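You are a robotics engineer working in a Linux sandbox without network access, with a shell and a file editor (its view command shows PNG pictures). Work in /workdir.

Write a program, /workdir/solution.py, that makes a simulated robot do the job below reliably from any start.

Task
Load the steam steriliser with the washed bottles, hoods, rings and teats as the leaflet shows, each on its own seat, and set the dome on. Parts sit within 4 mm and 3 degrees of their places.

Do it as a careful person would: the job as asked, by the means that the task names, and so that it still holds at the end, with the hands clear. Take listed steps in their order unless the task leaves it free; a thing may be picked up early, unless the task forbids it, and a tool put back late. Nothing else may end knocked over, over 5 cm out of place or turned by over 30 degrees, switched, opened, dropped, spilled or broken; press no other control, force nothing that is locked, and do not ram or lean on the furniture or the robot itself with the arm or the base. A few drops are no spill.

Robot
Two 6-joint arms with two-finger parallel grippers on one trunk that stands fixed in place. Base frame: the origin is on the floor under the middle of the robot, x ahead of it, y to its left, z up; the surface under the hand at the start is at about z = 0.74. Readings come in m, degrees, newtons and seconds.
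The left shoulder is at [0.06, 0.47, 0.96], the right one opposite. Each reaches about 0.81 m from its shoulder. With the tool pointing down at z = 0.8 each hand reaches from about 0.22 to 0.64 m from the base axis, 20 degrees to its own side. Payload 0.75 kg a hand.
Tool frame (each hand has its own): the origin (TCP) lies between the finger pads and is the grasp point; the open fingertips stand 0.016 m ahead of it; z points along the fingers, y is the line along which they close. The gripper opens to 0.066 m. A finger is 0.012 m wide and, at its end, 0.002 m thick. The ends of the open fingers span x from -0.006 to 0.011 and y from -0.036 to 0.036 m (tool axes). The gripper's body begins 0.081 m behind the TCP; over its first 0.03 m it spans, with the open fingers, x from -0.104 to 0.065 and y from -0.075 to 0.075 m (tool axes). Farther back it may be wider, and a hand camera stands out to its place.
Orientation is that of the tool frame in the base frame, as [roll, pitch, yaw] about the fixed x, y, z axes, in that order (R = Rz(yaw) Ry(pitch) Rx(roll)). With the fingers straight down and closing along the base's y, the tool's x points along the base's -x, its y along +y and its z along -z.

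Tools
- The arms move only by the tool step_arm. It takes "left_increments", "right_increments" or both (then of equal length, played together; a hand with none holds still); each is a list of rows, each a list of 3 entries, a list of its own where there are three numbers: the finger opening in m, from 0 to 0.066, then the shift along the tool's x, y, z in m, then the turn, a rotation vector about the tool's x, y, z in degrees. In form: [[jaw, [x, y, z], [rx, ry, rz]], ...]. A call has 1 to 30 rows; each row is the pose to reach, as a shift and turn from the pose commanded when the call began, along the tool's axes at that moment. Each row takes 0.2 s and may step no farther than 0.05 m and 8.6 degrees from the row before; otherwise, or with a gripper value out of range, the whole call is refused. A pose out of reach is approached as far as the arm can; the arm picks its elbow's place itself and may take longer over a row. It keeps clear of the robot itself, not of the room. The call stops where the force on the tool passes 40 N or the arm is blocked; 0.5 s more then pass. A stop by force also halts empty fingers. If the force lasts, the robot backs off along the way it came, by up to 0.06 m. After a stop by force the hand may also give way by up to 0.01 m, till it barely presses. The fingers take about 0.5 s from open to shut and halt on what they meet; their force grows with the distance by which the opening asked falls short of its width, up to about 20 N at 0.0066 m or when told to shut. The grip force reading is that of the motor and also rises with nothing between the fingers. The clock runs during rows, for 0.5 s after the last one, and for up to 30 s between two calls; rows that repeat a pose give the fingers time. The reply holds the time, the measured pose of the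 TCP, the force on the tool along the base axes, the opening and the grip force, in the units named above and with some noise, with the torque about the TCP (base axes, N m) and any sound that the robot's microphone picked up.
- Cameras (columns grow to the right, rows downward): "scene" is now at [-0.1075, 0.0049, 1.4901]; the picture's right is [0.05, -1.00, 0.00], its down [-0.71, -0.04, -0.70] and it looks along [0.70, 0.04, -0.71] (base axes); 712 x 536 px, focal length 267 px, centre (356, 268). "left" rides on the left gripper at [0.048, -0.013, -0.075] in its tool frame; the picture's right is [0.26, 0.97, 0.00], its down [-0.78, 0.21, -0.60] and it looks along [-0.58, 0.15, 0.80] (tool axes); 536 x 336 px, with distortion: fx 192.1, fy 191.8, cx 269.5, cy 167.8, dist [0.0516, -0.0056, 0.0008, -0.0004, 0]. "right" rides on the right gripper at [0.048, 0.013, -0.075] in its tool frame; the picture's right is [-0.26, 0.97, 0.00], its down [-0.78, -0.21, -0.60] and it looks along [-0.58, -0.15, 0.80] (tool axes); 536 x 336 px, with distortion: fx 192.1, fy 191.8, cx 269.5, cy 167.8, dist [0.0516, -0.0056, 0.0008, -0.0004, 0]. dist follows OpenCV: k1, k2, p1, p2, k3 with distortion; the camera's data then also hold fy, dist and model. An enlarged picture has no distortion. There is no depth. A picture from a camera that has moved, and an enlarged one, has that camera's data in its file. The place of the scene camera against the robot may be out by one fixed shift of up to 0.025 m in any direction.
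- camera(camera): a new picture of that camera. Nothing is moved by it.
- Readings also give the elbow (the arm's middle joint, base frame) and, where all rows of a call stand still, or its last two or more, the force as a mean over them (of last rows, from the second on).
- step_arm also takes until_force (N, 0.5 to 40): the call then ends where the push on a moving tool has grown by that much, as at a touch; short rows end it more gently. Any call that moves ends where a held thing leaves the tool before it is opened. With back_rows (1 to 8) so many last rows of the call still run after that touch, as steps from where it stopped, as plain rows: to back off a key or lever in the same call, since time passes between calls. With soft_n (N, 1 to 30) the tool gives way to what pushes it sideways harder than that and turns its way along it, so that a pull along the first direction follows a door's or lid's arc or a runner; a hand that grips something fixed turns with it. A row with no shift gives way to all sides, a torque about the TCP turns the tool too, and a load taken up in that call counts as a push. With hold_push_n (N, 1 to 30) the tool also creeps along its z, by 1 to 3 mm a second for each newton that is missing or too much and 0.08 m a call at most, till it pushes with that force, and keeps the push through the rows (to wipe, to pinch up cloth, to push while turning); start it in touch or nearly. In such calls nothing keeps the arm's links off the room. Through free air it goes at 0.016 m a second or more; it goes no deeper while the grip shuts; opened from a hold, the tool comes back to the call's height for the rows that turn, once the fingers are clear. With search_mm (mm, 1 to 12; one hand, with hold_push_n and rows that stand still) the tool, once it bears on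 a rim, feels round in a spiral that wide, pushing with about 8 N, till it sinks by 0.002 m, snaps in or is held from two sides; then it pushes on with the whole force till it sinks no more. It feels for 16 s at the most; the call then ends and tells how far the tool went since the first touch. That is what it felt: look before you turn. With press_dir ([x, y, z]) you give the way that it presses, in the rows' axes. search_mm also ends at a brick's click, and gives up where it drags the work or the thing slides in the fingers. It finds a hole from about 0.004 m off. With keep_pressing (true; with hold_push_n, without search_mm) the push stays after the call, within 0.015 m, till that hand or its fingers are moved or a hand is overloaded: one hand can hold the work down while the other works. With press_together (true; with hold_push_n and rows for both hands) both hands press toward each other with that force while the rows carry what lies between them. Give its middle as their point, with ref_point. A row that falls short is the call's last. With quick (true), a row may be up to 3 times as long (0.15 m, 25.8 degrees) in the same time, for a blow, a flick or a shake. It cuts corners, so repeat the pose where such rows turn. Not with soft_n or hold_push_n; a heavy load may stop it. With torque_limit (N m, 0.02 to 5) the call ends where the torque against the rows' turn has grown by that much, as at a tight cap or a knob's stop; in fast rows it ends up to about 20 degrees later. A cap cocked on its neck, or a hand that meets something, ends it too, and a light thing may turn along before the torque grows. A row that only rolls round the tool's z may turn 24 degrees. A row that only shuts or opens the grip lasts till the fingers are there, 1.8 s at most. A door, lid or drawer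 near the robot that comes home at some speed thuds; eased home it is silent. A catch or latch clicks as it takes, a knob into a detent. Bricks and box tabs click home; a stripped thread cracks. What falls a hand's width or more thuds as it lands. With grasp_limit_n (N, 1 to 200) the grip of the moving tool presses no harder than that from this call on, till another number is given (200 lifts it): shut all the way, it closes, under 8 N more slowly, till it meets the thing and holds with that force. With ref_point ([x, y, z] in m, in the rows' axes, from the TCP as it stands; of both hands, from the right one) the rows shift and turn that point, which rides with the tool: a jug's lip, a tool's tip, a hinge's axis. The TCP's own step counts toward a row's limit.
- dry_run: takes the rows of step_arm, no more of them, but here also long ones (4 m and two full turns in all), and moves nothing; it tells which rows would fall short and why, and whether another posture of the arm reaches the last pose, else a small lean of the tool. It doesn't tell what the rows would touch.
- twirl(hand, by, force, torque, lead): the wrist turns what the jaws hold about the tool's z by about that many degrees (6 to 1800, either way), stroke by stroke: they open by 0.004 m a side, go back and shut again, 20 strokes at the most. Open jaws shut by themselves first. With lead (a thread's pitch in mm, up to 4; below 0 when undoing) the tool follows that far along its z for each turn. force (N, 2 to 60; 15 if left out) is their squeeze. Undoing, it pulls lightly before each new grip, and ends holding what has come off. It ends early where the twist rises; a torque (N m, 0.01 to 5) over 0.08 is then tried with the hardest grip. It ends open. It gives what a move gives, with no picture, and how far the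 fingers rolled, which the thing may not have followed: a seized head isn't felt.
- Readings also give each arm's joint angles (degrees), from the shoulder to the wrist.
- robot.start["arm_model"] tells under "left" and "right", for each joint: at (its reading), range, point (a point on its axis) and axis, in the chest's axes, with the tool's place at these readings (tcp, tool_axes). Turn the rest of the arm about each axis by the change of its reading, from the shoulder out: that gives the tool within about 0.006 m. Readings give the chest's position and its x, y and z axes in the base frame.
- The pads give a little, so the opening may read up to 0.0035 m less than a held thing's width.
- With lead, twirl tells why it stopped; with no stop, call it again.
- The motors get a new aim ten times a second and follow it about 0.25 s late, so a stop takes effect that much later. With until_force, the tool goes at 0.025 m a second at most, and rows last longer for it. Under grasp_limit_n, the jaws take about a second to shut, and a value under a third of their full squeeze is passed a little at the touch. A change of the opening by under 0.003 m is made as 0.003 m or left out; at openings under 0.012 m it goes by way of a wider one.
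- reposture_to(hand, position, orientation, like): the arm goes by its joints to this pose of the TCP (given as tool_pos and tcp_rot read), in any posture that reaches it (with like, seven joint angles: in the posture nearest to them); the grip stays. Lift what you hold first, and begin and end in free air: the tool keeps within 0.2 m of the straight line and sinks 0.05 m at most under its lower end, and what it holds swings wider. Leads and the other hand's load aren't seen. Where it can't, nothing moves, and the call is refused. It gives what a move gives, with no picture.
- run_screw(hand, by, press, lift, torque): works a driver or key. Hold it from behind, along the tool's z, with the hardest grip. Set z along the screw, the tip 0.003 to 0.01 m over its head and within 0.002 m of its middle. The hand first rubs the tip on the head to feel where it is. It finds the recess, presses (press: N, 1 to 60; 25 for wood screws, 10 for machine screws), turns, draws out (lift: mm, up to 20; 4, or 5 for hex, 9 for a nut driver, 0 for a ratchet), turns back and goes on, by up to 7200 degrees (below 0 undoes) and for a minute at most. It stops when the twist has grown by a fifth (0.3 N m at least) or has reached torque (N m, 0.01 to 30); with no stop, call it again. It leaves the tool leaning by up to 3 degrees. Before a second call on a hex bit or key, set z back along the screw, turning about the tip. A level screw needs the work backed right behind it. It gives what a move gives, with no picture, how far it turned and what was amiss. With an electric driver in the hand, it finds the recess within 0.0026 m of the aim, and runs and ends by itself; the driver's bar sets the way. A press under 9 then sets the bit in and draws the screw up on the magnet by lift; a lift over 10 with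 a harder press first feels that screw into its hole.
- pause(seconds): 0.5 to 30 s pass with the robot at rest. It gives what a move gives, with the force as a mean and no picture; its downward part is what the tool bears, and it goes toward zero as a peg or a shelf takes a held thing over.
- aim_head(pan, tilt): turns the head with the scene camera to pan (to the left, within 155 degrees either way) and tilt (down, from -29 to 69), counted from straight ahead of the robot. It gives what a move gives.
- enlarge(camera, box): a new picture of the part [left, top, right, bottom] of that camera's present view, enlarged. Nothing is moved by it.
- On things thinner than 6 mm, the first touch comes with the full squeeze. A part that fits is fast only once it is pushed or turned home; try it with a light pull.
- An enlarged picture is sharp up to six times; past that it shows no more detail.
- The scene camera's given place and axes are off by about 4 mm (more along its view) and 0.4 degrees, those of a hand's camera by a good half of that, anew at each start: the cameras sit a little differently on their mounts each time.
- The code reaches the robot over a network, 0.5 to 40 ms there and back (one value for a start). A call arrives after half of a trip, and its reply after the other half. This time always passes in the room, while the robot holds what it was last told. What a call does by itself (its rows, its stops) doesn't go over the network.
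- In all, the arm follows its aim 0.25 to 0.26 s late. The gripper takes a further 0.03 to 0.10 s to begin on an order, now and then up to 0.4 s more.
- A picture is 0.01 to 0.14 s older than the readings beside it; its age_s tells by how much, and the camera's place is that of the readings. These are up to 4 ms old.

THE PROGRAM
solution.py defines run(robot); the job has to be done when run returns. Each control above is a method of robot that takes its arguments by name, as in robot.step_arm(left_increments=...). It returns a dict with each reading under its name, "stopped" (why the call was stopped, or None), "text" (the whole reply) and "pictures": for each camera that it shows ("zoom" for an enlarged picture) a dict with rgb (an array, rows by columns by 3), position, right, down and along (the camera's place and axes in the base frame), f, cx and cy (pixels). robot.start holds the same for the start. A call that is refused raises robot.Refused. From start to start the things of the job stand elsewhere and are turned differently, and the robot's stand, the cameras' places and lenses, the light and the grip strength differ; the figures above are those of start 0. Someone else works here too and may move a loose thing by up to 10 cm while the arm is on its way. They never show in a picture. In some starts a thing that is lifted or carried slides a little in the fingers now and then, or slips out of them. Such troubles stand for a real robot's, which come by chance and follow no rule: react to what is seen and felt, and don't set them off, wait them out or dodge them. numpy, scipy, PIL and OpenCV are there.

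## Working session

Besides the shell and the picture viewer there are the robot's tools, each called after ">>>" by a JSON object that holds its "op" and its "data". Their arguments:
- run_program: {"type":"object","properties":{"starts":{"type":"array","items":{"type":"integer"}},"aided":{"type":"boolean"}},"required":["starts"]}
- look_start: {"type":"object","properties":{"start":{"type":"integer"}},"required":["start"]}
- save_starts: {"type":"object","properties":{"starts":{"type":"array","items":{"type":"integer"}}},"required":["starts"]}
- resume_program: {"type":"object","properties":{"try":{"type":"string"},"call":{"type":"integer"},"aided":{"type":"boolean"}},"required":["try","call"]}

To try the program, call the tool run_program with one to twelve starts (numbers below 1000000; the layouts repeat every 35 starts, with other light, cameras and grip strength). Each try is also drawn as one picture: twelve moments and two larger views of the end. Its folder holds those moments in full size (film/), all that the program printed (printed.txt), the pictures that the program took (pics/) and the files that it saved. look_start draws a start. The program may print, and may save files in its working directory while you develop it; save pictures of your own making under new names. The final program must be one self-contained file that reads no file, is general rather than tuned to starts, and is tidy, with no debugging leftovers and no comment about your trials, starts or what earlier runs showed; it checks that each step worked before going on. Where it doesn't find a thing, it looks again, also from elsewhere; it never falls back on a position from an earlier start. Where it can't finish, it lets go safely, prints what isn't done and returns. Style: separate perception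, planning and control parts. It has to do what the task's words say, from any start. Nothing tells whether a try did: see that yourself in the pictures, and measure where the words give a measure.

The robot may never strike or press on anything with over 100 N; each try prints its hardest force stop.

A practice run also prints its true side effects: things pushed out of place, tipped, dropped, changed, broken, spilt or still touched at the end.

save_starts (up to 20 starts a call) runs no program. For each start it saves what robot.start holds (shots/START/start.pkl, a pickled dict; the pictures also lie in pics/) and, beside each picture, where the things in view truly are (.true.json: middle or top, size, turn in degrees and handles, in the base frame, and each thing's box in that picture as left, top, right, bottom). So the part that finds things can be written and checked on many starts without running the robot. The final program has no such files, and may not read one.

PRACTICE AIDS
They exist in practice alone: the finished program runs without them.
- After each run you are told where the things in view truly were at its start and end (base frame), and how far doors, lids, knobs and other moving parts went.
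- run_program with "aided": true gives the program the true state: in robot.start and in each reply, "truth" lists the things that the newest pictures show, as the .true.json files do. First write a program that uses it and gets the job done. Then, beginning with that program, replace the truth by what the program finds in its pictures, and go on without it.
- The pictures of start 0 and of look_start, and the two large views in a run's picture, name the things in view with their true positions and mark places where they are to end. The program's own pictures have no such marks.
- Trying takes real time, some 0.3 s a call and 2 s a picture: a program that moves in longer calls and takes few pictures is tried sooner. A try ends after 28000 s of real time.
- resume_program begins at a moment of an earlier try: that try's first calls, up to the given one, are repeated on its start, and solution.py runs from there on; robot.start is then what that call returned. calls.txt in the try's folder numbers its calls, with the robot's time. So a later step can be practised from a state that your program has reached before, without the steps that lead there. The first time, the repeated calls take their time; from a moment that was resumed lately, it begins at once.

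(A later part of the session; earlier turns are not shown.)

```bash
cd /workdir && cat src/00_head.py src/10_geometry.py src/20_outline.py src/25_things.py
```

```text
"""Load the steam steriliser as its leaflet shows: hoods, bottles, upper rack, rings, teats, dome.

Perception fits the edges of known shapes to the pictures; planning chooses grips and routes by
reach and clearance; control makes up for the joints' friction and for the error of their readings.
Poses are 4 x 4 matrices, lengths are in m (shapes in mm) and angles in degrees.
"""
import contextlib
import copy
import functools
import itertools
import math
from collections import Counter, namedtuple

import cv2
import numpy as np
from scipy.linalg import block_diag
from scipy.spatial.transform import Rotation


# =====================================================================================
# Geometry
# =====================================================================================

MM = 0.001
UP = np.array([0.0, 0.0, 1.0])


def norm(vector):
    return float(np.linalg.norm(vector))


def wrap(angle, period=360.0):
    return (angle + period / 2) % period - period / 2


def polar(radius, angle, height=0.0):
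    return np.array([radius * math.cos(math.radians(angle)), radius * math.sin(math.radians(angle)), height])


def bearing(vector):
    return math.degrees(math.atan2(vector[1], vector[0]))


def rot(vector):
    """Rotation matrix of a rotation vector."""
    return cv2.Rodrigues(np.radians(np.asarray(vector, float)))[0]


def rot_vector(matrix):
    return np.degrees(Rotation.from_matrix(matrix).as_rotvec())


def pose(position=(0, 0, 0), rotation=None):
    matrix = np.eye(4)
    matrix[:3, 3] = position
    if rotation is not None:
        matrix[:3, :3] = rotation
    return matrix


def upright(position, yaw=0.0):
    return pose(position, rot([0, 0, yaw]))


def inverse(matrix):
    return pose(-matrix[:3, :3].T @ matrix[:3, 3], matrix[:3, :3].T)


def apply(matrix, points):
    return np.asarray(points) @ matrix[:3, :3].T + matrix[:3, 3]


def raised(matrix, height):
    return pose(matrix[:3, 3] + height * UP, matrix[:3, :3])


def at_height(matrix, height):
    return raised(matrix, height - matrix[2, 3])


def twisted(matrix, change):
    """The pose after a shift and a turn about its own origin, both in the outer frame's axes."""
    return pose(matrix[:3, 3] + change[:3], rot(change[3:]) @ matrix[:3, :3])


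def difference(a, b):
    """The twist that leads from pose b to pose a."""
    return np.r_[a[:3, 3] - b[:3, 3], rot_vector(a[:3, :3] @ b[:3, :3].T)]


def between(start, end, share):
    return twisted(start, difference(end, start) * share)


def miss(place, goal):
    """How far a pose is from a goal: sideways and in height (mm), in tilt and in yaw."""
    step = difference(goal, place)
    return np.array([norm(step[:2]) / MM, abs(step[2]) / MM, norm(step[3:5]), abs(step[5])])


def doubt(shift=0.0, height=0.0, tilt=0.0, yaw=0.0):
    """Columns of the twists by which a pose may be off, at one standard deviation (mm, degrees)."""
    spreads = np.array([shift * MM, shift * MM, height * MM, tilt, tilt, yaw])
    return np.diag(spreads)[:, spreads > 0]


def about(point, twists):
    """The same twists, turning about a point that lies so far from the origin."""
    return np.r_[twists[:3] + np.cross(point, np.radians(twists[3:]), axis=0), twists[3:]]


def tilt_of(matrix):
    return math.degrees(math.acos(np.clip(matrix[2, 2], -1, 1)))


class Frame:
    """A pose that may ride on another frame."""

    squash = 1.0        # how far a grip has narrowed it along its y axis

    def __init__(self, local, parent=None):
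        self.local, self.parent = local, parent

    @property
    def place(self):
        return self.local if self.parent is None else self.parent.place @ self.local

    @property
    def position(self):
        return self.place[:3, 3]

    def attach(self, parent):
        self.local = self.place if parent is None else inverse(parent.place) @ self.place
        self.parent = parent


# =====================================================================================
# Shapes: the edges that a thing shows to a camera, and what it hides
# =====================================================================================

# An edge is told by a contrast: weights of log red, green and blue, and the step that counts as sure.
GREEN, PURPLE, LILAC, AMBER, SLATE, WHITE, DARK, BRIGHT, LINE = range(9)
CONTRASTS = np.array([
    [-1.0, 1.0, 0.0, 0.12],
    [0.0, -1.0, 1.0, 0.16],
    [0.0, -1.0, 1.0, 0.08],
    [1.0, 0.0, -1.0, 0.35],
    [-1.0, 0.0, 1.0, 0.30],
    [1.0, -1.0, 0.0, 0.16],
    [-0.33, -0.34, -0.33, 0.35],
    [0.33, 0.34, 0.33, 0.25],
    [0.33, 0.34, 0.33, 0.10],
])
Edges = namedtuple("Edges", "points tangents outward kinds facing")


def revolve(radial, axial, angles):
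    return np.stack(np.broadcast_arrays(radial * np.cos(angles), radial * np.sin(angles), axial), -1)


def spread(length, spacing):
    count = max(1, int(length / spacing + 0.5))
    return (np.arange(count) + 0.5) / count


class Circle:
    """A circular edge round a vertical axis; `outward` is (radial, axial) and points off the colour."""

    def __init__(self, radius, height, kind, outward=(1, 0), centre=(0, 0), spacing=3, face=(0, 1)):
        angles = 2 * np.pi * spread(2 * np.pi * radius, spacing)
        self.points = (revolve(radius, height, angles) + [*centre, 0]) * MM
        self.tangents = revolve(1.0, 0.0, angles + np.pi / 2)
        self.outward = revolve(*outward, angles)
        self.face = revolve(*face, angles)
        self.kinds = np.full(len(angles), kind)

    def edges(self, eye):
        facing = np.sum(self.face * (eye - self.points), 1) > 0
        return Edges(self.points, self.tangents, self.outward, self.kinds, facing)


class Lathe:
    """Outline of a turned shape. The profile (radius, height in mm) runs outward, up and inward."""

    def __init__(self, profile, kind, centre=(0, 0), spacing=3):
        self.profile = np.array(profile, float) * MM
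        self.centre = np.array([*centre, 0.0]) * MM
        self.kind = kind
        steps = np.diff(self.profile, axis=0)
        lengths = np.linalg.norm(steps, axis=1)
        normals = np.c_[steps[:, 1], -steps[:, 0]] / lengths[:, None]
        corners = []
        for i in range(1, len(steps)):
            if steps[i - 1, 0] * steps[i, 1] > steps[i - 1, 1] * steps[i, 0]:
                angles = 2 * np.pi * spread(2 * np.pi * self.profile[i, 0], spacing * MM)
                corners.append([revolve(*self.profile[i], angles), revolve(1.0, 0.0, angles + np.pi / 2),
                                revolve(*normals[i - 1], angles), revolve(*normals[i], angles)])
        self.corners = [np.concatenate(column) for column in zip(*corners)]
        self.walls = np.array([[*(self.profile[i] + share * steps[i]), *normals[i], side]
                               for i in np.flatnonzero(normals[:, 0] > 0.05)
                               for share in spread(lengths[i], spacing * MM) for side in (-1, 1)])

    def edges(self, eye):
        eye = eye - self.centre
        points, tangents, before, after = self.corners
        grazed = (np.sum(before * (eye - points), 1) > 0) != (np.sum(after * (eye - points), 1) > 0)
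        radius, height, radial, axial, side = self.walls.T
        cosine = (radial * radius - axial * (eye[2] - height)) / (radial * max(math.hypot(*eye[:2]), 1e-6))
        angles = math.atan2(eye[1], eye[0]) + side * np.arccos(np.clip(cosine, -1, 1))
        points = np.r_[points, revolve(radius, height, angles)] + self.centre
        return Edges(points, np.r_[tangents, revolve(-axial, radial, angles)],
                     np.r_[before + after, revolve(radial, axial, angles)],
                     np.full(len(points), self.kind), np.r_[grazed, np.abs(cosine) < 0.95])


class Block:
    """Outline of a square shape. The profile is (half width, height) in mm, from the bottom up."""

    def __init__(self, profile, kind, spacing=2):
        self.kind = kind
        profile = np.array([(0, profile[0][1]), *profile, (0, profile[-1][1])], float)
        steps = np.diff(profile, axis=0)
        normals = np.c_[steps[:, 1], -steps[:, 0]] / np.linalg.norm(steps, axis=1, keepdims=True)
        rows = []
        for side in np.arange(4) * np.pi / 2:
            def corner(level, turn):
                return revolve(profile[level, 0] * math.sqrt(2), profile[level, 1], side + turn * np.pi / 4)

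            for i in range(1, len(profile) - 1):
                face = revolve(*normals[i], side)
                rows.append([corner(i, -1), corner(i, 1), revolve(*normals[i - 1], side), face])
                if i < len(profile) - 2:
                    rows.append([corner(i, 1), corner(i + 1, 1), face, revolve(*normals[i], side + np.pi / 2)])
        self.samples = np.array([[(start + share * (end - start)) * MM, (end - start) / norm(end - start), one, other]
                                 for start, end, one, other in rows for share in spread(norm(end - start), spacing)])

    def edges(self, eye):
        points, tangents, one, other = np.moveaxis(self.samples, 1, 0)
        grazed = (np.sum(one * (eye - points), 1) > 0) != (np.sum(other * (eye - points), 1) > 0)
        return Edges(points, tangents, one + other, np.full(len(points), self.kind), grazed)


class Wire:
    """Straight edges, each given as (start, end, outward) in mm."""

    def __init__(self, segments, kind, spacing=1.5):
        self.kind = kind
        self.samples = np.array([[(start + share * (end - start)) * MM, (end - start) / norm(end - start), outward]
                                 for start, end, outward in np.array(segments, float)
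                                 for share in spread(norm(end - start), spacing)])

    def edges(self, eye):
        points, tangents, outward = np.moveaxis(self.samples, 1, 0)
        return Edges(points, tangents, outward, np.full(len(points), self.kind), np.ones(len(points), bool))


def solid(profile, centre=(0, 0), hollow=False):
    """Rows (x, y, z0, z1, r0, r1, hollow) of the cone frusta under a profile."""
    return [[*centre, z0, z1, r0, r1, hollow] for (r0, z0), (r1, z1) in zip(profile, profile[1:]) if z1 > z0]


def hidden_by(frusta, points, eye):
    """Which of the points cannot be seen from the eye for the frusta."""
    x, y, z0, z1, r0, r1, hollow = frusta.T[:, None, :]
    ray = eye - points
    rise = np.where(np.abs(ray[:, 2:]) < 1e-9, 1e-9, ray[:, 2:])
    skin = 1.5 * MM / np.linalg.norm(ray, axis=1, keepdims=True)
    enter, leave = np.sort([(z0 - points[:, 2:]) / rise, (z1 - points[:, 2:]) / rise], axis=0)
    enter, leave = np.maximum(enter, skin), np.minimum(leave, 1.0)
    slope = (r1 - r0) / (z1 - z0)
    radius = r0 + slope * (points[:, 2:] - z0) - 0.4 * MM * (1 - hollow)
    dx, dy = points[:, :1] - x, points[:, 1:2] - y
    a = ray[:, :1] ** 2 + ray[:, 1:2] ** 2 - (slope * rise) ** 2
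    b = dx * ray[:, :1] + dy * ray[:, 1:2] - radius * slope * rise
    nearest = np.clip(-b / np.where(a > 1e-12, a, 1e-12), enter, leave)
    depth = np.array([(a * t + 2 * b) * t + dx**2 + dy**2 - radius**2 for t in (enter, nearest, leave)])
    return ((enter < leave) & (depth.min(0) < 0) & ((hollow == 0) | (depth.max(0) > 0))).any(1)


class Shape:
    """What a thing looks like. Opaque frusta hide all edges, clear ones those of other things."""

    def __init__(self, features, opaque=(), clear=()):
        self.features = features
        self.opaque, self.body = (np.array(rows, float).reshape(-1, 7) * ([MM] * 6 + [1])
                                  for rows in (opaque, [*opaque, *clear]))
        points = np.r_[self.edges(np.array([1.0, 0.0, 1.0])).points, self.body[:, [4, 1, 2]], self.body[:, [5, 1, 3]]]
        self.middle = (points[:, 2].min() + points[:, 2].max()) / 2 * UP
        self.radius = np.linalg.norm(points - self.middle, axis=1).max()

    def edges(self, eye):
        return Edges(*(np.concatenate(column) for column in zip(*(each.edges(eye) for each in self.features))))


# =====================================================================================
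# The things of the job (mm, from each thing's foot)
# =====================================================================================

TABLE = 0.74
TRAY_FLOOR, TRAY_HALF = 4.0, 157.0
FLOOR = 60.2                    # the steriliser's floor
FLANGE = FLOOR + 98.0           # the ledge on its post
PADS = [polar(71.43, angle)[:2] for angle in range(0, 360, 90)]
PEGS = [polar(71.43, angle)[:2] for angle in range(45, 360, 90)]
DISCS = [polar(63, angle)[:2] for angle in range(0, 360, 90)]
COLLARS = [polar(65, angle)[:2] for angle in range(45, 360, 90)]

# shape: all edges; mark: the round ones, to search by; bulk: cylinders (x, y, z0, z1, r) to keep clear of;
# radius: of its footprint; period: the turn after which it looks the same (0 if round).
Kind = namedtuple("Kind", "name shape mark bulk radius period count handling")
# width, height: where the fingers take it; squeeze: N; lift: how far it must rise to be free of its seat;
# stages: (height over the seat, sideways tolerance) at which it is lined up on the way down; soft: it gives in a grip;
# depth: how much deeper than usual it goes between the fingers; flattest: the tilt up to which the hand stays clear of it;
# lying: the tilt at which it rests on its side, if it can.
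Handling = namedtuple("Handling", "width height squeeze lift stages soft depth flattest lying", defaults=[False, 0, 180, None])


def make_kind(name, shape, bulk, handling=None, mark=None, period=0, count=4):
    bulk = np.array(bulk, float) * MM
    return Kind(name, shape, mark or shape, bulk, bulk[:, 4].max(), period, count, handling)


def bulk_points(kind):
    """Points over the ends of a thing's cylinders."""
    return np.concatenate([revolve(share * radius, z, 2 * np.pi * spread(2 * np.pi * share * radius, 10 * MM)) + [x, y, 0]
                           for x, y, *ends, radius in kind.bulk for z in ends
                           for share in np.linspace(0, 1, 2 + int(radius / 0.012))])


def leanings(kind):
    """Rotations near which a thing may end after a fall: level, askew, and on its side or head if it can topple."""
    toppled = [(kind.handling.lying, 20), (160, 60), (180, 360)] if kind.handling.lying else []
    return [rot(polar(tilt, way)) for tilt, step in [(0, 360), (22, 60), *toppled] for way in range(0, 360, step)]


def resting(kind, rotation, spot):
    """The pose in which a thing that is turned so rests on a spot."""
    points = bulk_points(kind) @ rotation.T
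    return pose(spot - [*points.mean(0)[:2], points[:, 2].min()], rotation)


def tray_kind():
    floor = [(0, 0, 0, TRAY_FLOOR, 1.3 * TRAY_HALF)]
    lip = [(*(rot([0, 0, turn]) @ [TRAY_HALF, along, 0])[:2], 0, 11, 5)
           for turn in range(0, 360, 90) for along in range(-152, 153, 8)]
    pegs = [(112, y, 0, 34, 6) for y in range(-111, 112, 74)]
    return make_kind("tray", Shape([Block([(158.4, 0), (159.6, 11)], SLATE, 6)]), floor + lip + pegs, period=90, count=1)


def steriliser_kind():
    pad = [(0, 0), (20.38, 0), (20.38, 5.1), (17.3, 8.1), (0, 8.1)]
    peg = [(0, 0), (13.44, 0), (13.44, 7.2), (4.85, 20.5), (3.9, 50), (0, 50)]
    post = [(0, 0), (8.8, 0), (8.8, 85.7), (19.83, 96), (19.83, 98), (0, 98)]
    turned = [([(r, FLOOR + z) for r, z in profile], centre)
              for profile, centres in ((pad, PADS), (peg, PEGS), (post, [(0, 0)])) for centre in centres]
    rim = [Circle(111.97, FLOOR + 8, BRIGHT, spacing=6), Circle(107.07, FLOOR + 8, BRIGHT, (-1, 0), spacing=6)]
    features = [*rim, Block([(6, FLANGE), (6, FLOOR + 120), (3, FLOOR + 125)], GREEN, 1.5),
                *(Circle(20.5 + 10.61 * i, FLOOR, LINE, spacing=6) for i in range(8)),
                *(Lathe(profile, GREEN, centre) for profile, centre in turned)]
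    opaque = [*solid([(107.07, FLOOR), (107.07, FLOOR + 8)], hollow=True), *solid([(6, FLANGE), (6, 180)]),
              *solid([(110, 0), (110, FLOOR - 1)]), *(row for profile, centre in turned for row in solid(profile, centre))]
    bulk = [(0, 0, 0, FLOOR + 8, 116), (0, 0, FLOOR, 185, 8.8), (0, 0, FLOOR, FLANGE, 20),
            *((*centre, FLOOR, FLOOR + 50, 5) for centre in PEGS), *((*centre, FLOOR, FLOOR + 15, 12) for centre in PEGS)]
    mark = Shape([Circle(107.07, FLOOR + 8, WHITE, (-1, 0)), rim[0], Lathe(turned[-1][0], GREEN)])
    return make_kind("steriliser", Shape(features, opaque), bulk, mark=mark, period=90, count=1)


def rack_kind():
    plate = [(0, 0), (90, 0), (90, 4), (0, 4)]
    disc = [(0, 4), (17.9, 4), (17.9, 9), (15.1, 12), (0, 12)]
    collar = [(13, 4), (15.93, 4), (15.93, 9.6), (12, 9.6), (12, 4), (13, 4)]
    features = [Lathe(plate, GREEN, spacing=5), Block([(11.9, 4), (11.9, 45)], DARK), Block([(6.7, 45), (6.7, 45.01)], DARK),
                *(Lathe(disc, WHITE, centre) for centre in DISCS), *(Lathe(collar, WHITE, centre) for centre in COLLARS)]
    opaque = [*solid(plate), *solid([(12, 4), (12, 44)]), *(row for centre in DISCS for row in solid(disc, centre))]
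    bulk = [(0, 0, 0, 4, 90), (0, 0, 4, 45, 14), *((*centre, 4, 12, 18) for centre in DISCS),
            *((*centre, 4, 9.7, 16) for centre in COLLARS)]
    handling = Handling(23.8, 32, 200, 29, [(34, 1.2), (12, 1.0), (2, 2.0)], flattest=56)
    return make_kind("rack", Shape(features, opaque), bulk, handling, Shape(features[:1]), period=90, count=1)


def dome_kind():
    band = [(104, 0), (105.8, 0), (105.8, 14), (102.8, 14), (102.8, 0), (104, 0)]
    knob = [(0, 160), (13.65, 160), (16.7, 184), (15, 187), (0, 187)]
    shape = Shape([Lathe(band, GREEN, spacing=6), Lathe(knob, GREEN, spacing=2)], solid(knob))
    stages = [(160, 3.0), (110, 2.0), (96, 1.2), (52, 1.5), (12, 1.5), (2, 2.5)]
    bulk = [(0, 0, 0, 160, 106), (0, 0, 160, 187, 16.9)]
    return make_kind("dome", shape, bulk, Handling(32, 175, 200, 152, stages, depth=5, flattest=56), count=1)


def hood_kind():
    features = [Circle(24.7, 0, PURPLE, (1, -1), face=(1, 0)), Circle(24.7, 8.8, PURPLE, (-1, 1), face=(1, 0)),
                Circle(24.7, 8.8, LILAC, (1, 1), spacing=6, face=(-1, 0.01)),
                Circle(22.1, 8.8, LILAC, (-1, 0), spacing=6, face=(-1, 0.01))]
    shape = Shape(features, clear=solid([(24.7, 0), (23.5, 30), (14, 47)]))
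    return make_kind("hood", shape, [(0, 0, 0, 36, 25), (0, 0, 36, 47, 20)], Handling(49, 22, 10, 9, [(11, 1.5), (1.5, 2.3)]),
                     Shape(features[:2]))


def bottle_kind():
    features = [Circle(radius, height, PURPLE, (0, way), face=(1, 0))
                for radius, height, way in ((25.7, 21.9, -1), (26.55, 32.5, 1), (26.55, 82.9, -1), (26.55, 87.7, 1))]
    shape = Shape(features, clear=solid([(17.5, 0), (17.5, 14), (26.5, 27), (26.5, 92)]))
    return make_kind("bottle", shape, [(0, 0, 0, 20, 19), (0, 0, 20, 92, 26.5)],
                     Handling(53, 76, 12, 54, [(58, 3.0), (16, 1.5), (2, 2.0)], lying=90))


def ring_kind():
    profile = [(0, 0), (23.25, 0), (23.25, 11), (21.3, 11), (21.3, 19.5), (20.45, 20.4), (0, 20.4)]
    shape = Shape([Lathe(profile, PURPLE), Circle(13.67, 20.4, BRIGHT, (-1, 0))], solid(profile))
    return make_kind("ring", shape, [(0, 0, 0, 20.4, 23.25)], Handling(46.5, 10, 12, 9, [(11, 1.5), (1.5, 2.3)], lying=103))


def teat_kind():
    profile = [(0, 3.65), (18.25, 3.65), (18.25, 6.3), (12.2, 6.3), (12.2, 18.4), (11.5, 20), (4.9, 27.5), (4.95, 34.3),
               (5.73, 37.7), (3.7, 41.3), (0, 42)]
    bulk = [(0, 0, 0, 6.3, 18.25), (0, 0, 6.3, 23, 12.2), (0, 0, 23, 42, 6)]
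    return make_kind("teat", Shape([Lathe(profile, AMBER, spacing=2)], solid(profile)), bulk,
                     Handling(24.4, 16, 8, 5, [(6, 0.9), (1, 1.6)], soft=True, flattest=90, lying=110))


TRAY, STERILISER, RACK, DOME = tray_kind(), steriliser_kind(), rack_kind(), dome_kind()
HOOD, BOTTLE, RING, TEAT = hood_kind(), bottle_kind(), ring_kind(), teat_kind()

# The leaflet's steps: what is placed, what carries its seats, where these lie, and the height of its foot.
LEAFLET = [
    (HOOD, STERILISER, PADS, FLOOR),
    (BOTTLE, STERILISER, PEGS, FLOOR),
    (RACK, STERILISER, [(0, 0)], FLANGE),
    (RING, RACK, DISCS, 4.0),
    (TEAT, RACK, COLLARS, 6.0),
    (DOME, STERILISER, [(0, 0)], FLOOR),
]
SEATED = np.array([3.2, 2.5, 3.0, 2.5])     # the most that a thing may miss its seat by, as `miss` tells it


class Thing(Frame):
    """A thing in the room; it rides on a hand while held and on its carrier once seated."""

    def __init__(self, kind, local, parent=None, shape=None):
        super().__init__(local, parent)
        self.kind, self.shape = kind, shape or kind.shape

    def sits_on(self, seat):
        off = inverse(seat) @ self.place
        turn = abs(wrap(bearing(off[:3, 0]), self.kind.period)) if self.kind.period else 0.0
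        return bool(np.all([norm(off[:2, 3]) / MM, abs(off[2, 3]) / MM, tilt_of(off), turn] < SEATED))


class Room(list):
    """The things whose places are known."""

    def of_kind(self, kind):
        return [thing for thing in self if thing.kind is kind]

    def ground(self, position):
        """The point of the table, or of the tray's floor, under a position."""
        on_tray = any(np.abs(apply(inverse(tray.place), position)[:2]).max() < TRAY_HALF * MM for tray in self.of_kind(TRAY))
        return np.array([*position[:2], TABLE + on_tray * TRAY_FLOOR * MM])

    def is_taken(self, position, radius):
        return any(norm(position[:2] - thing.position[:2]) < 0.8 * (radius + thing.kind.radius)
                   for thing in self if thing.kind is not TRAY)

    def seats(self, kind):
        """The poses in which things of this kind are to end, each with its carrier."""
        return [(carrier.place @ pose(np.array([*spot, height]) * MM), carrier)
                for placed, carrying, spots, height in LEAFLET if placed is kind
                for carrier in self.of_kind(carrying) for spot in spots]

    def is_seated(self, thing):
        return any(thing.sits_on(seat) for seat, _ in self.seats(thing.kind))

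    def riders(self, carrier):
        return [thing for thing in self if thing.parent is carrier]

    def stack(self, carrier):
        """The carrier and all that moves along with it."""
        return [carrier, *(thing for rider in self.riders(carrier) for thing in self.stack(rider))]

    def relabel(self, thing, place):
        """Describe a thing by another pose in which it looks the same; what rides on it stays where it is."""
        places = {rider: rider.place for rider in self.riders(thing)}
        thing.parent, thing.local = None, place
        for rider in places:
            rider.local = inverse(place) @ places[rider]

    def is_covered(self, thing):
        """Whether the thing is seated under the rack or the dome."""
        steps = [kind for kind, *_ in LEAFLET]
        return self.is_seated(thing) and any(self.is_seated(cover) for kind in (RACK, DOME) for cover in self.of_kind(kind)
                                             if steps.index(kind) > steps.index(thing.kind))

    def is_loose(self, thing):
        return thing.kind.handling is not None and not self.is_seated(thing)

    def has_fallen(self, thing):
        """Whether a loose thing is toppled, askew, or on top of something."""
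        return not thing.sits_on(upright(self.ground(thing.position), bearing(thing.place[:3, 0])))

    def loose(self, kind):
        return list(filter(self.is_loose, self.of_kind(kind)))

    def free_seats(self, kind):
        return [(seat, carrier) for seat, carrier in self.seats(kind)
                if not any(thing.sits_on(seat) for thing in self.of_kind(kind))]

    def undone(self):
        """For each step of the leaflet that is not finished: the kind and how many of it are not seated."""
        counts = [(kind, kind.count - sum(map(self.is_seated, self.of_kind(kind)))) for kind, *_ in LEAFLET]
        return [(kind, count) for kind, count in counts if count]

    def settle(self, thing):
        """Let a thing that was seen on a seat, or upright on the ground, rest level there; a seated one rides along."""
        thing.attach(None)
        yaw = bearing(thing.place[:3, 0])
        ground = upright([*thing.position[:2], TABLE] if thing.kind is TRAY else self.ground(thing.position), yaw)
        for seat, carrier in [(ground, None), *self.seats(thing.kind)]:
            if thing.sits_on(seat):
                thing.local = upright([*thing.position[:2], seat[2, 3]], yaw)
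                thing.attach(carrier)
```

```bash
cd /workdir && cat src/27_robot.py src/30_fitting.py
```

```text
# =====================================================================================
# The robot: its hand, its joints, and the errors of both
# =====================================================================================

SIDES = ("left", "right")
WIDE_OPEN = 0.066
PAD = np.array([3.5, 0.0, 12.0]) * MM       # where the fingers touch what they hold, in the tool's frame
DOWN = np.diag([-1.0, 1.0, -1.0])
# The hand as stacks of rectangles (z, x0, x1, y0, y1) in mm; a finger's y counts outward from the opening.
FINGER = [(16, -1.6, 8.6, 0, 2.2), (-30, -17.6, 19, 4.4, 21), (-50, -25, 31, 6, 29), (-81, -20, 24, 6, 29)]
HAND_BODY = [
    [(-81, -18, 20, -75, 75), (-104, -20, 22, -75, 75)],
    [(-81, -18, 20, -42, 42), (-104, -34, 36, -42, 42)],
    [(-104, -32, 32, -32, 32), (-230, -32, 32, -32, 32)],
    [(-96, -108, -30, -23, 23), (-145, -113, -30, -23, 23)],
]
HAND_CAMERA = [(-68, 46, 60, 5, 23), (-80, 42, 66, 4, 25), (-100, 30, 58, 4, 25)]      # mirrored on the left hand
# The deck on which the arms stand overhangs the table. It is described as a disc so wide that its edge is straight.
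DECK_EDGE, DECK_UNDERSIDE, DECK_TOP, DECK_RADIUS = 0.18, 0.78, 0.82, 200.0
DECK = np.array([[DECK_EDGE - DECK_RADIUS, 0, DECK_UNDERSIDE, DECK_TOP, DECK_RADIUS, DECK_RADIUS, 0]])


def tool_axes(yaw, tilt):
    """Fingers down, closing level, and pointing by `tilt` toward the bearing `yaw`."""
    return rot([0, 0, yaw]) @ rot([0, -tilt, 0]) @ DOWN


def tool_yaw(place):
    return bearing(place[:3, 1]) - 90


def prisms(stack):
    corners = [[(x, y, z) for x in (x0, x1) for y in (y0, y1)] for z, x0, x1, y0, y1 in stack]
    return [np.array([lower, upper], float) * MM for lower, upper in zip(corners, corners[1:])]


def finger_prisms(opening):
    return [(prism + [0, opening / 2, 0]) * [1, side, 1] for prism in prisms(FINGER) for side in (-1, 1)]


def hand_prisms(side, opening):
    camera = [prism * [1, -1 if side == "left" else 1, 1] for prism in prisms(HAND_CAMERA)]
    return finger_prisms(opening) + camera + [prism for stack in HAND_BODY for prism in prisms(stack)]


@functools.lru_cache(maxsize=None)
def hand_points(side, opening, spacing=10 * MM):
    """Points over the surface of the hand."""
    points = []
    for prism in hand_prisms(side, opening):
        corners = prism.reshape(2, 2, 2, 3)
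        counts = [2 + int(np.abs(np.diff(corners, axis=axis)).max() / spacing) for axis in range(3)]
        shares = np.stack(np.meshgrid(*(np.linspace(0, 1, count) for count in counts)), -1).reshape(-1, 3)
        shares = shares[np.any(shares % 1 == 0, 1)]
        weights = np.stack([1 - shares, shares], -1)
        points.append(np.einsum("ni,nj,nk,ijkc->nc", weights[:, 0], weights[:, 1], weights[:, 2], corners))
    return np.concatenate(points)


def fingertip_shape(opening):
    """The edges of the fingers' ends as the hand's own camera sees them."""
    edges = [((-17.6, 4.35, -30), (-1.6, 0, 15), (-1, 0, 0)), ((-0.6, 0, 16), (7.6, 0, 15.9), (0, 0, 1)),
             ((8.6, 2.2, 15), (13.8, 12.6, -10), (1, 0.5, 0.3))]
    out = np.array([[0, 1, 0], [0, 1, 0], [0, 0, 0]]) * opening / 2 / MM
    return Shape([Wire([(np.array(edge) + out) * [1, side, 1] for edge in edges for side in (-1, 1)], DARK)])


class Chain:
    """The joints of one arm: turret, shoulder, elbow, forearm roll, wrist pitch and wrist roll."""

    OFFSETS = np.array([[0, 0, 0], [0, 0, 0], [0.0595, 0, 0.3], [0, 0, 0.2], [0, 0, 0.1], [0, 0, 0.1047]])
    HAND, UPPER, FORE = 0.1997, math.hypot(0.0595, 0.3), 0.3
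    MASSES = [(1, (0.02, 0, 0.2), 0.8), (2, (0, 0, 0.1), 0.33), (3, (0, 0, 0.06), 0.41), (4, (0, 0, 0.04), 0.12),
              (5, (-0.015, 0, -0.015), 0.55)]
    USUAL_TORQUES = np.array([1.0, 6.0, 3.0, 0.5, 0.5, 0.1])

    def __init__(self, side, start):
        model, used = start["arm_model"][side], [0, 1, 3, 4, 5, 6]
        self.shoulder = np.array(model["point"][1]) + start["chest position"]
        self.limits = np.array(model["range"], float)[used]
        self.sign = math.copysign(1, model["axis"][0][2])
        self.axes = np.array([[0, 0, self.sign], [0, 1, 0], [0, 1, 0], [0, 0, self.sign], [0, 1, 0], [0, 0, self.sign]])

    def links(self, joints):
        """The poses of the six links and of the tool."""
        links = [pose(self.shoulder)]
        for offset, axis, angle in zip(self.OFFSETS, self.axes, joints):
            links.append(links[-1] @ pose(offset, rot(axis * angle)))
        return np.array(links[1:] + [links[-1] @ pose([0, 0, self.HAND - self.OFFSETS[-1, 2]])])

    def stretch(self, place):
        """Distance from the shoulder to the wrist."""
        return norm(place[:3, 3] - self.HAND * place[:3, 2] - self.shoulder)

    def joints(self, place):
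        """Joint angles for a pose of the tool, elbow up; a pose out of reach gives a straight arm."""
        wrist = place[:3, 3] - self.HAND * place[:3, 2] - self.shoulder
        bend = math.acos(np.clip((wrist @ wrist - self.UPPER**2 - self.FORE**2) / (2 * self.UPPER * self.FORE), -1, 1))
        lean = (math.atan2(math.hypot(*wrist[:2]), wrist[2])
                - math.atan2(self.FORE * math.sin(bend), self.UPPER + self.FORE * math.cos(bend)))
        crank = math.atan2(self.OFFSETS[2, 0], self.OFFSETS[2, 2])
        rest = (rot([0, 0, bearing(wrist)]) @ rot([0, math.degrees(lean + bend), 0])).T @ place[:3, :3]
        return np.degrees([self.sign * math.atan2(wrist[1], wrist[0]), lean - crank, bend + crank,
                           self.sign * math.atan2(rest[1, 2], rest[0, 2]), math.acos(np.clip(rest[2, 2], -1, 1)),
                           self.sign * math.atan2(rest[2, 1], -rest[2, 0])])

    @staticmethod
    def cramped(joints, slack=0.0):
        """Whether the wrist is so straight, or so far bent back, that the forearm would have to whirl."""
        return joints[4] < 13 + slack or abs(joints[3]) > 128 - slack

    def joint_axes(self, links):
        return np.einsum("jab,jb->ja", links[:6, :3, :3], self.axes)

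    def loads(self, links):
        """Gravity's torque on each joint, as a share of what is usual for that joint."""
        moments = np.zeros((6, 3))
        for link, centre, mass in self.MASSES:
            moments[:link + 1] += 9.81 * mass * (apply(links[link], centre) - links[:link + 1, :3, 3])
        axes = self.joint_axes(links)
        return (moments[:, 0] * axes[:, 1] - moments[:, 1] * axes[:, 0]) / self.USUAL_TORQUES


class Calibration:
    """Kalman filter for how far the hand truly lies from where the motors read it.

    Its unknowns have unit variance: a small shift and turn of every link, an offset, a sag and a wobble of
    every joint, and a rest that holds only near the posture in which it was seen.
    """

    BASE, LINK, REST = doubt(15, 15, 0.4, 0.5), doubt(1.5, 1.5, 0.3, 0.3), doubt(1.0, 1.0, 0.2, 0.2)
    OFFSET, SAG, WOBBLE = 2.0, np.array([0, 1.0, 1.0, 1.0, 1.0, 0.3]), 0.7
    REST_FADES_OVER = 40.0

    def __init__(self, chain):
        self.chain = chain
        self.seen_at = np.zeros(6)
        size = self.slopes(self.seen_at).shape[1]
        self.mean, self.covariance, self.lost = np.zeros(size), np.eye(size), True

    def slopes(self, joints):
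        """The twist of the tool that each unknown causes."""
        links = self.chain.links(joints)
        frames = np.r_[[pose(self.chain.shoulder)], links]
        levers = np.radians(links[-1, :3, 3] - frames[:, :3, 3])
        spatial = np.zeros((len(frames), 6, 6))
        spatial[:, :3, :3] = spatial[:, 3:, 3:] = frames[:, :3, :3]
        spatial[:, :3, 3:] = np.cross(frames[:, :3, :3], levers[:, :, None], axis=1)
        turns = np.einsum("jab,jb->aj", spatial[1:7, :, 3:], self.chain.axes)
        gains = (self.OFFSET, self.SAG * self.chain.loads(links),
                 self.WOBBLE * np.sin(np.radians(joints)), self.WOBBLE * np.cos(np.radians(joints)))
        return np.hstack([spatial[0] @ self.BASE, *(spatial[1:] @ self.LINK), *(turns * gain for gain in gains), self.REST])

    def belief(self, joints):
        """Mean and covariance of the unknowns in this posture."""
        keep = np.ones(len(self.mean))
        keep[-6:] = 0.98 * math.exp(-norm(joints - self.seen_at) / self.REST_FADES_OVER)
        return self.mean * keep, self.covariance * np.outer(keep, keep) + np.diag(1 - keep**2)

    def error(self, joints):
        return self.slopes(joints) @ self.belief(joints)[0]

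    def doubt(self, joints):
        slopes = self.slopes(joints)
        return np.linalg.cholesky(slopes @ self.belief(joints)[1] @ slopes.T)

    def learn(self, joints, fit):
        """Take in a fit of the tool's pose that was made with doubt(joints) as its unknowns."""
        mean, covariance = self.belief(joints)
        gain = covariance @ np.linalg.solve(self.doubt(joints), self.slopes(joints)).T
        self.mean = mean + gain @ fit.change
        self.covariance = covariance - gain @ (np.eye(6) - fit.covariance) @ gain.T
        self.seen_at, self.lost = joints, False


class Friction:
    """Kalman filters for how far each joint comes to rest from its command, by load and way of travel."""

    FIRST_GUESS = [[0, 0, -0.15, 0], [0, 0.6, -0.2, -0.4], [0, 0, -0.2, -0.2],
                   [0, 0.3, -0.25, 0], [0, -0.6, -0.25, 0], [0, 0, -0.3, 0]]
    SPREADS = np.array([0.5, 0.5, 0.15, 0.2])
    SCATTER = np.array([0.06, 0.15, 0.2, 0.2, 0.2, 0.2])

    def __init__(self):
        self.mean = np.array(self.FIRST_GUESS, float)
        self.covariance = np.tile(np.diag(self.SPREADS**2), (6, 1, 1))

    @staticmethod
    def features(loads, ways):
        return np.stack([np.ones(6), loads, ways, ways * np.abs(loads)], 1)

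    def lag(self, loads, ways):
        return np.sum(self.mean * self.features(loads, ways), 1)

    def learn(self, loads, ways, lag, travel):
        for j, features in enumerate(self.features(loads, ways)):
            drift = self.SCATTER[j] * (0.5 + min(travel / 20, 1.0))
            self.covariance[j] += np.diag([drift, 0.1 * drift, 0.2 * drift, 0]) ** 2
            if ways[j]:
                gain = self.covariance[j] @ features / (features @ self.covariance[j] @ features + self.SCATTER[j] ** 2)
                self.mean[j] += gain * (lag[j] - self.mean[j] @ features)
                self.covariance[j] -= np.outer(gain, features @ self.covariance[j])


# =====================================================================================
# Perception: fitting shapes to pictures
# =====================================================================================

EDGE_NOISE = 1.0    # pixels; generous, since neighbouring edge points err alike
Fit = namedtuple("Fit", "local change covariance spread found expected")


def camera_pose(data):
    axes = np.array([data["right"], data["down"], data["along"]]).T
    return pose(data["position"], Rotation.from_matrix(axes).as_matrix())


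class Picture:
    """A picture with its lens and the frame of the camera that took it."""

    def __init__(self, data, camera):
        self.camera = camera
        self.rgb = cv2.GaussianBlur(np.asarray(data["rgb"], np.float32), (0, 0), 0.7)
        self.size = np.array(self.rgb.shape[1::-1])
        self.focal = np.array([data["f"], data.get("fy", data["f"])], float)
        self.centre = np.array([data["cx"], data["cy"]], float) - 0.5
        self.distortion = np.array(data.get("dist", np.zeros(5)), float)
        self.covered = np.zeros(self.rgb.shape[:2], np.uint8)

    def project(self, points):
        """Pixels of points given in the camera's frame."""
        flat = points[..., :2] / np.maximum(points[..., 2:], 1e-3)
        if self.distortion.any():
            x, y = np.moveaxis(flat, -1, 0)
            k1, k2, p1, p2, k3 = self.distortion
            r2 = np.minimum(x * x + y * y, 4.0)
            gain = 1 + r2 * (k1 + r2 * (k2 + r2 * k3))
            flat = np.stack([x * gain + 2 * p1 * x * y + p2 * (r2 + 2 * x * x),
                             y * gain + p1 * (r2 + 2 * y * y) + 2 * p2 * x * y], -1)
        return flat * self.focal + self.centre

    def sample(self, pixels):
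        """Colours at a two-dimensional array of pixel places."""
        return cv2.remap(self.rgb, pixels.astype(np.float32), None, cv2.INTER_LINEAR, borderMode=cv2.BORDER_REPLICATE)

    def shows(self, pixels, border=3):
        inside = np.all((pixels >= border) & (pixels <= self.size - 1 - border), -1)
        column, row = np.moveaxis(np.clip(pixels, 0, self.size - 1).astype(int), -1, 0)
        return inside & (self.covered[row, column] == 0)

    def cover(self, points):
        """Leave out the part of the picture behind a convex body."""
        points = apply(inverse(self.camera.place), points)
        points = points[points[:, 2] > 5 * MM]
        if len(points) > 2:
            hull = cv2.convexHull(np.clip(self.project(points), -9000, 9000).astype(np.int32))
            cv2.fillConvexPoly(self.covered, hull, 1)
            cv2.polylines(self.covered, [hull], True, 1, 5)


def in_line(one, other, eye):
    """Whether two things may overlap as seen from the eye."""
    rays = [apply(thing.place, thing.shape.middle) - eye for thing in (one, other)]
    lengths = [norm(ray) for ray in rays]
    widths = [math.asin(1.2 * thing.shape.radius / length) if length > 1.2 * thing.shape.radius else math.pi
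              for thing, length in zip((one, other), lengths)]
    return math.acos(np.clip(rays[0] @ rays[1] / lengths[0] / lengths[1], -1, 1)) < sum(widths)


class Outline:
    """The edge points of a thing that a picture should show, with the other things in the way."""

    def __init__(self, picture, thing, others=(), most=None):
        self.picture, self.thing = picture, thing
        place, eye = self.place(), picture.camera.position
        own_eye = np.linalg.inv(place)[:3, 3]
        edges = thing.shape.edges(own_eye)
        index = np.flatnonzero(edges.facing)
        seen = apply(place, edges.points[index])
        index = index[(seen[:, 2] > 10 * MM) & picture.shows(picture.project(seen))]
        index = index[~hidden_by(thing.shape.opaque, edges.points[index], own_eye)]
        index = index[~hidden_by(DECK, apply(thing.place, edges.points[index]), eye)]
        for other in others:
            if len(index) and other is not thing and in_line(thing, other, eye):
                into = inverse(other.place)
                index = index[~hidden_by(other.shape.body, apply(into @ thing.place, edges.points[index]), apply(into, eye))]
        if most and len(index) > most:
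            index = index[np.linspace(0, len(index) - 1, most).astype(int)]
        self.points, self.kinds = edges.points[index], edges.kinds[index]
        self.pixels = self.project()
        along, out = (picture.project(apply(place, self.points + 0.1 * MM * way[index])) - self.pixels
                      for way in (edges.tangents, edges.outward))
        normals = along[:, ::-1] * [1, -1] / np.maximum(np.linalg.norm(along, axis=1, keepdims=True), 1e-9)
        self.normals = normals * np.where(np.sum(normals * out, 1, keepdims=True) < 0, -1, 1)

    def __len__(self):
        return len(self.points)

    def place(self):
        return inverse(self.picture.camera.place) @ self.thing.place * [1, self.thing.squash, 1, 1]

    def project(self):
        return self.picture.project(apply(self.place(), self.points))

    def evidence(self, pixels, gap=2.0):
        """How well (-1 to 1) the colours either side of each edge point agree, for rows of shifted outlines."""
        weights = CONTRASTS[self.kinds]
        inner, outer = (self.picture.sample(pixels + side * gap * self.normals) + 8 for side in (-1, 1))
        step = np.einsum("mnc,nc->mn", np.log(inner / outer), (weights[:, :3] / weights[:, 3:]).astype(np.float32))
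        return np.clip(step, -1, 1) * (self.kinds != LINE) * self.picture.shows(pixels)

    def match(self, reach):
        """Look across each edge for the like edge in the picture: its offset in pixels and how sure it is."""
        step = 0.5 if reach <= 6 else 1.0
        gap, half = int(2 / step), int(1 / step)
        offsets = np.arange(-int(reach / step) - gap - 1, int(reach / step) + gap + 2) * step
        sideways = self.normals[:, None, ::-1] * [1, -1]
        track = self.pixels[:, None] + offsets[:, None] * self.normals[:, None]
        colours = sum(self.picture.sample(track + side * sideways) for side in (-1, 0, 1)) / 3
        weights = CONTRASTS[self.kinds]
        level = np.sum(np.log(colours + 8) * weights[:, None, :3], -1) / weights[:, 3:]
        before, here, after = level[:, :-2 * gap], level[:, gap:-gap], level[:, 2 * gap:]
        slope = np.linalg.norm(colours[:, 2 * half:] - colours[:, :-2 * half], axis=2)[:, gap - half:half - gap]
        line = (self.kinds == LINE)[:, None]
        strength = np.where(line, before + after - 2 * here, slope)
        sure = np.clip(np.where(line, np.minimum(before, after) - here, before - after), 0, 1)
        offsets = offsets[gap + 1:-gap - 1]
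        left, mid, right = strength[:, :-2], strength[:, 1:-1], strength[:, 2:]
        sure = sure[:, 1:-1] * ((mid >= left) & (mid > right))
        merit = sure * np.sqrt(np.maximum(mid, 0)) * np.exp(-0.7 * (offsets / reach) ** 2)
        pick = np.arange(len(merit)), merit.argmax(1)
        bend = np.maximum(2 * mid[pick] - left[pick] - right[pick], 1e-6)
        return offsets[pick[1]] + step * np.clip((right[pick] - left[pick]) / (2 * bend), -0.5, 0.5), sure[pick]


def rough_change(outlines, slopes, start):
    """Search a grid along the unknowns that move the outlines most; also tells the grid's step in pixels."""
    stacked = np.concatenate(slopes)
    _, sizes, ways = np.linalg.svd(stacked.reshape(-1, stacked.shape[2]) / math.sqrt(len(stacked)), full_matrices=False)
    count = min(3, int(np.sum(sizes > 1.5)))
    if count == 0:
        return start, 0.0
    step = max(2.0, (np.prod(5 * sizes[:count]) / 4000) ** (1 / count))
    axes = [np.arange(-int(2.5 * size / step + 0.5), int(2.5 * size / step + 0.5) + 1) * step / size for size in sizes[:count]]
    shifts = (np.stack(np.meshgrid(*axes), -1).reshape(-1, count) - ways[:count] @ start) @ ways[:count]
    score = sum(outline.evidence(outline.pixels + np.einsum("nak,mk->mna", slope, shifts), max(2.0, 0.7 * step)).sum(1)
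                for outline, slope in zip(outlines, slopes))
    return start + shifts[np.argmax(score / len(stacked) - 0.01 * np.sum((start + shifts) ** 2, 1))], step


def robust_update(across, offsets, sure, change, scale):
    """The step of the unknowns that best explains the edges' offsets, heeding outliers little; with its information."""
    update = np.zeros(len(change))
    for width in (2 * scale, 1.5 * scale, scale, scale):
        weight = sure**2 / (1 + ((offsets - across @ update) / width) ** 2) ** 2 / max(EDGE_NOISE, scale) ** 2
        information = across.T @ (weight[:, None] * across) + np.eye(len(change))
        update = np.linalg.solve(information, across.T @ (weight * offsets) - change)
    return update, information


def locate(frame, unknowns, pictures, shown, others, start=None):
    """Fit a frame (a thing, or what carries the camera) so that the things `shown` match the pictures.

    `unknowns` are the twists by which the frame may be off; a seventh row is its squash. The frame itself is left
    as it was. The fit tells, for each thing shown, how many edge points were expected and how many were found.
    """
    home, squash, size = frame.local, frame.squash, unknowns.shape[1]

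    def linearise(change, most=None):
        outlines, moves = None, []
        for twist in (change + 1e-3 * np.eye(size + 1, size, -1)) @ unknowns.T:
            frame.local, frame.squash = twisted(home, twist[:6]), squash + twist[6:].sum()
            if outlines is None:
                outlines = list(filter(len, (Outline(picture, thing, others, most) for picture in pictures for thing in shown)))
            else:
                moves.append([(outline.project() - outline.pixels) / 1e-3 for outline in outlines])
        frame.local, frame.squash = home, squash
        return outlines, [np.stack(move, -1) for move in zip(*moves)]

    found, expected = Counter(), Counter()
    nothing = Fit(home, np.zeros(size), np.eye(size), np.linalg.norm(unknowns, axis=1), found, expected)
    change = nothing.change if start is None else start
    outlines, slopes = linearise(change, max(20, 200 // max(len(shown), 1)))
    if not outlines:
        return nothing
    change, step = rough_change(outlines, slopes, change)
    for reach in [reach for reach in (18, 12, 8) if reach < 3 * step] + [5, 3, 2]:
        for _ in range(3):
            outlines, slopes = linearise(change)
            if not outlines:
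                return nothing
            offsets, sure = np.concatenate([outline.match(reach) for outline in outlines], axis=1)
            across = np.concatenate([np.einsum("nak,na->nk", slope, o.normals) for o, slope in zip(outlines, slopes)])
            update, information = robust_update(across, offsets, sure, change, max(0.5, reach / 4))
            change = change + update
            if np.sqrt(np.mean((across @ update) ** 2)) < reach / 6:
                break
    hits = (sure > 0.4) & (np.abs(offsets - across @ update) < 1.2)
    for outline, hit in zip(outlines, np.split(hits, np.cumsum([len(outline) for outline in outlines]))):
        found[outline.thing] += int(hit[outline.kinds != LILAC].sum())
        expected[outline.thing] += int(np.sum(outline.kinds != LILAC))
    covariance = np.linalg.inv(information)
    return Fit(twisted(home, unknowns[:6] @ change), change, covariance, np.sqrt(np.diag(unknowns @ covariance @ unknowns.T)),
               found, expected)


def support(fit):
    """The share of the expected edge points that a fit found."""
    return sum(fit.found.values()) / max(sum(fit.expected.values()), 12)


def credit(fit):
    """Like support, but it favours the fit that rests on more edge points."""
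    return sum(fit.found.values()) / (sum(fit.expected.values()) + 20)


def scan(picture, kind, region, height, rotation=None, coarseness=1, tile=20):
    """Places in a region (x0, y0, x1, y1) where the picture looks like a thing of this kind, best first."""
    xs, ys = (np.arange(region[axis], region[axis + 2], 3 * MM * coarseness) for axis in (0, 1))
    score = np.zeros((len(xs), len(ys)), np.float32)
    into = inverse(picture.camera.place)
    for i, j in itertools.product(range(0, len(xs), tile), range(0, len(ys), tile)):
        spots = np.stack(np.meshgrid(xs[i:i + tile], ys[j:j + tile], [height], indexing="ij"), -1).reshape(-1, 3)
        probe = Thing(kind, pose(spots.mean(0), rotation), shape=kind.mark)
        outline = Outline(picture, probe, most=48)
        if len(outline) >= 12:
            points = apply(outline.place(), outline.points) + ((spots - probe.position) @ into[:3, :3].T)[:, None]
            block = score[i:i + tile, j:j + tile]
            evidence = outline.evidence(picture.project(points), 2.5 * coarseness)
            block[:] = evidence.sum(1).reshape(block.shape) / max(len(outline), 30)
    peaks = np.argwhere((score >= cv2.dilate(score, np.ones((7, 7)))) & (score > 0.2))
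    return sorted(((float(score[i, j]), pose([xs[i], ys[j], height], rotation)) for i, j in peaks), key=lambda peak: -peak[0])
```

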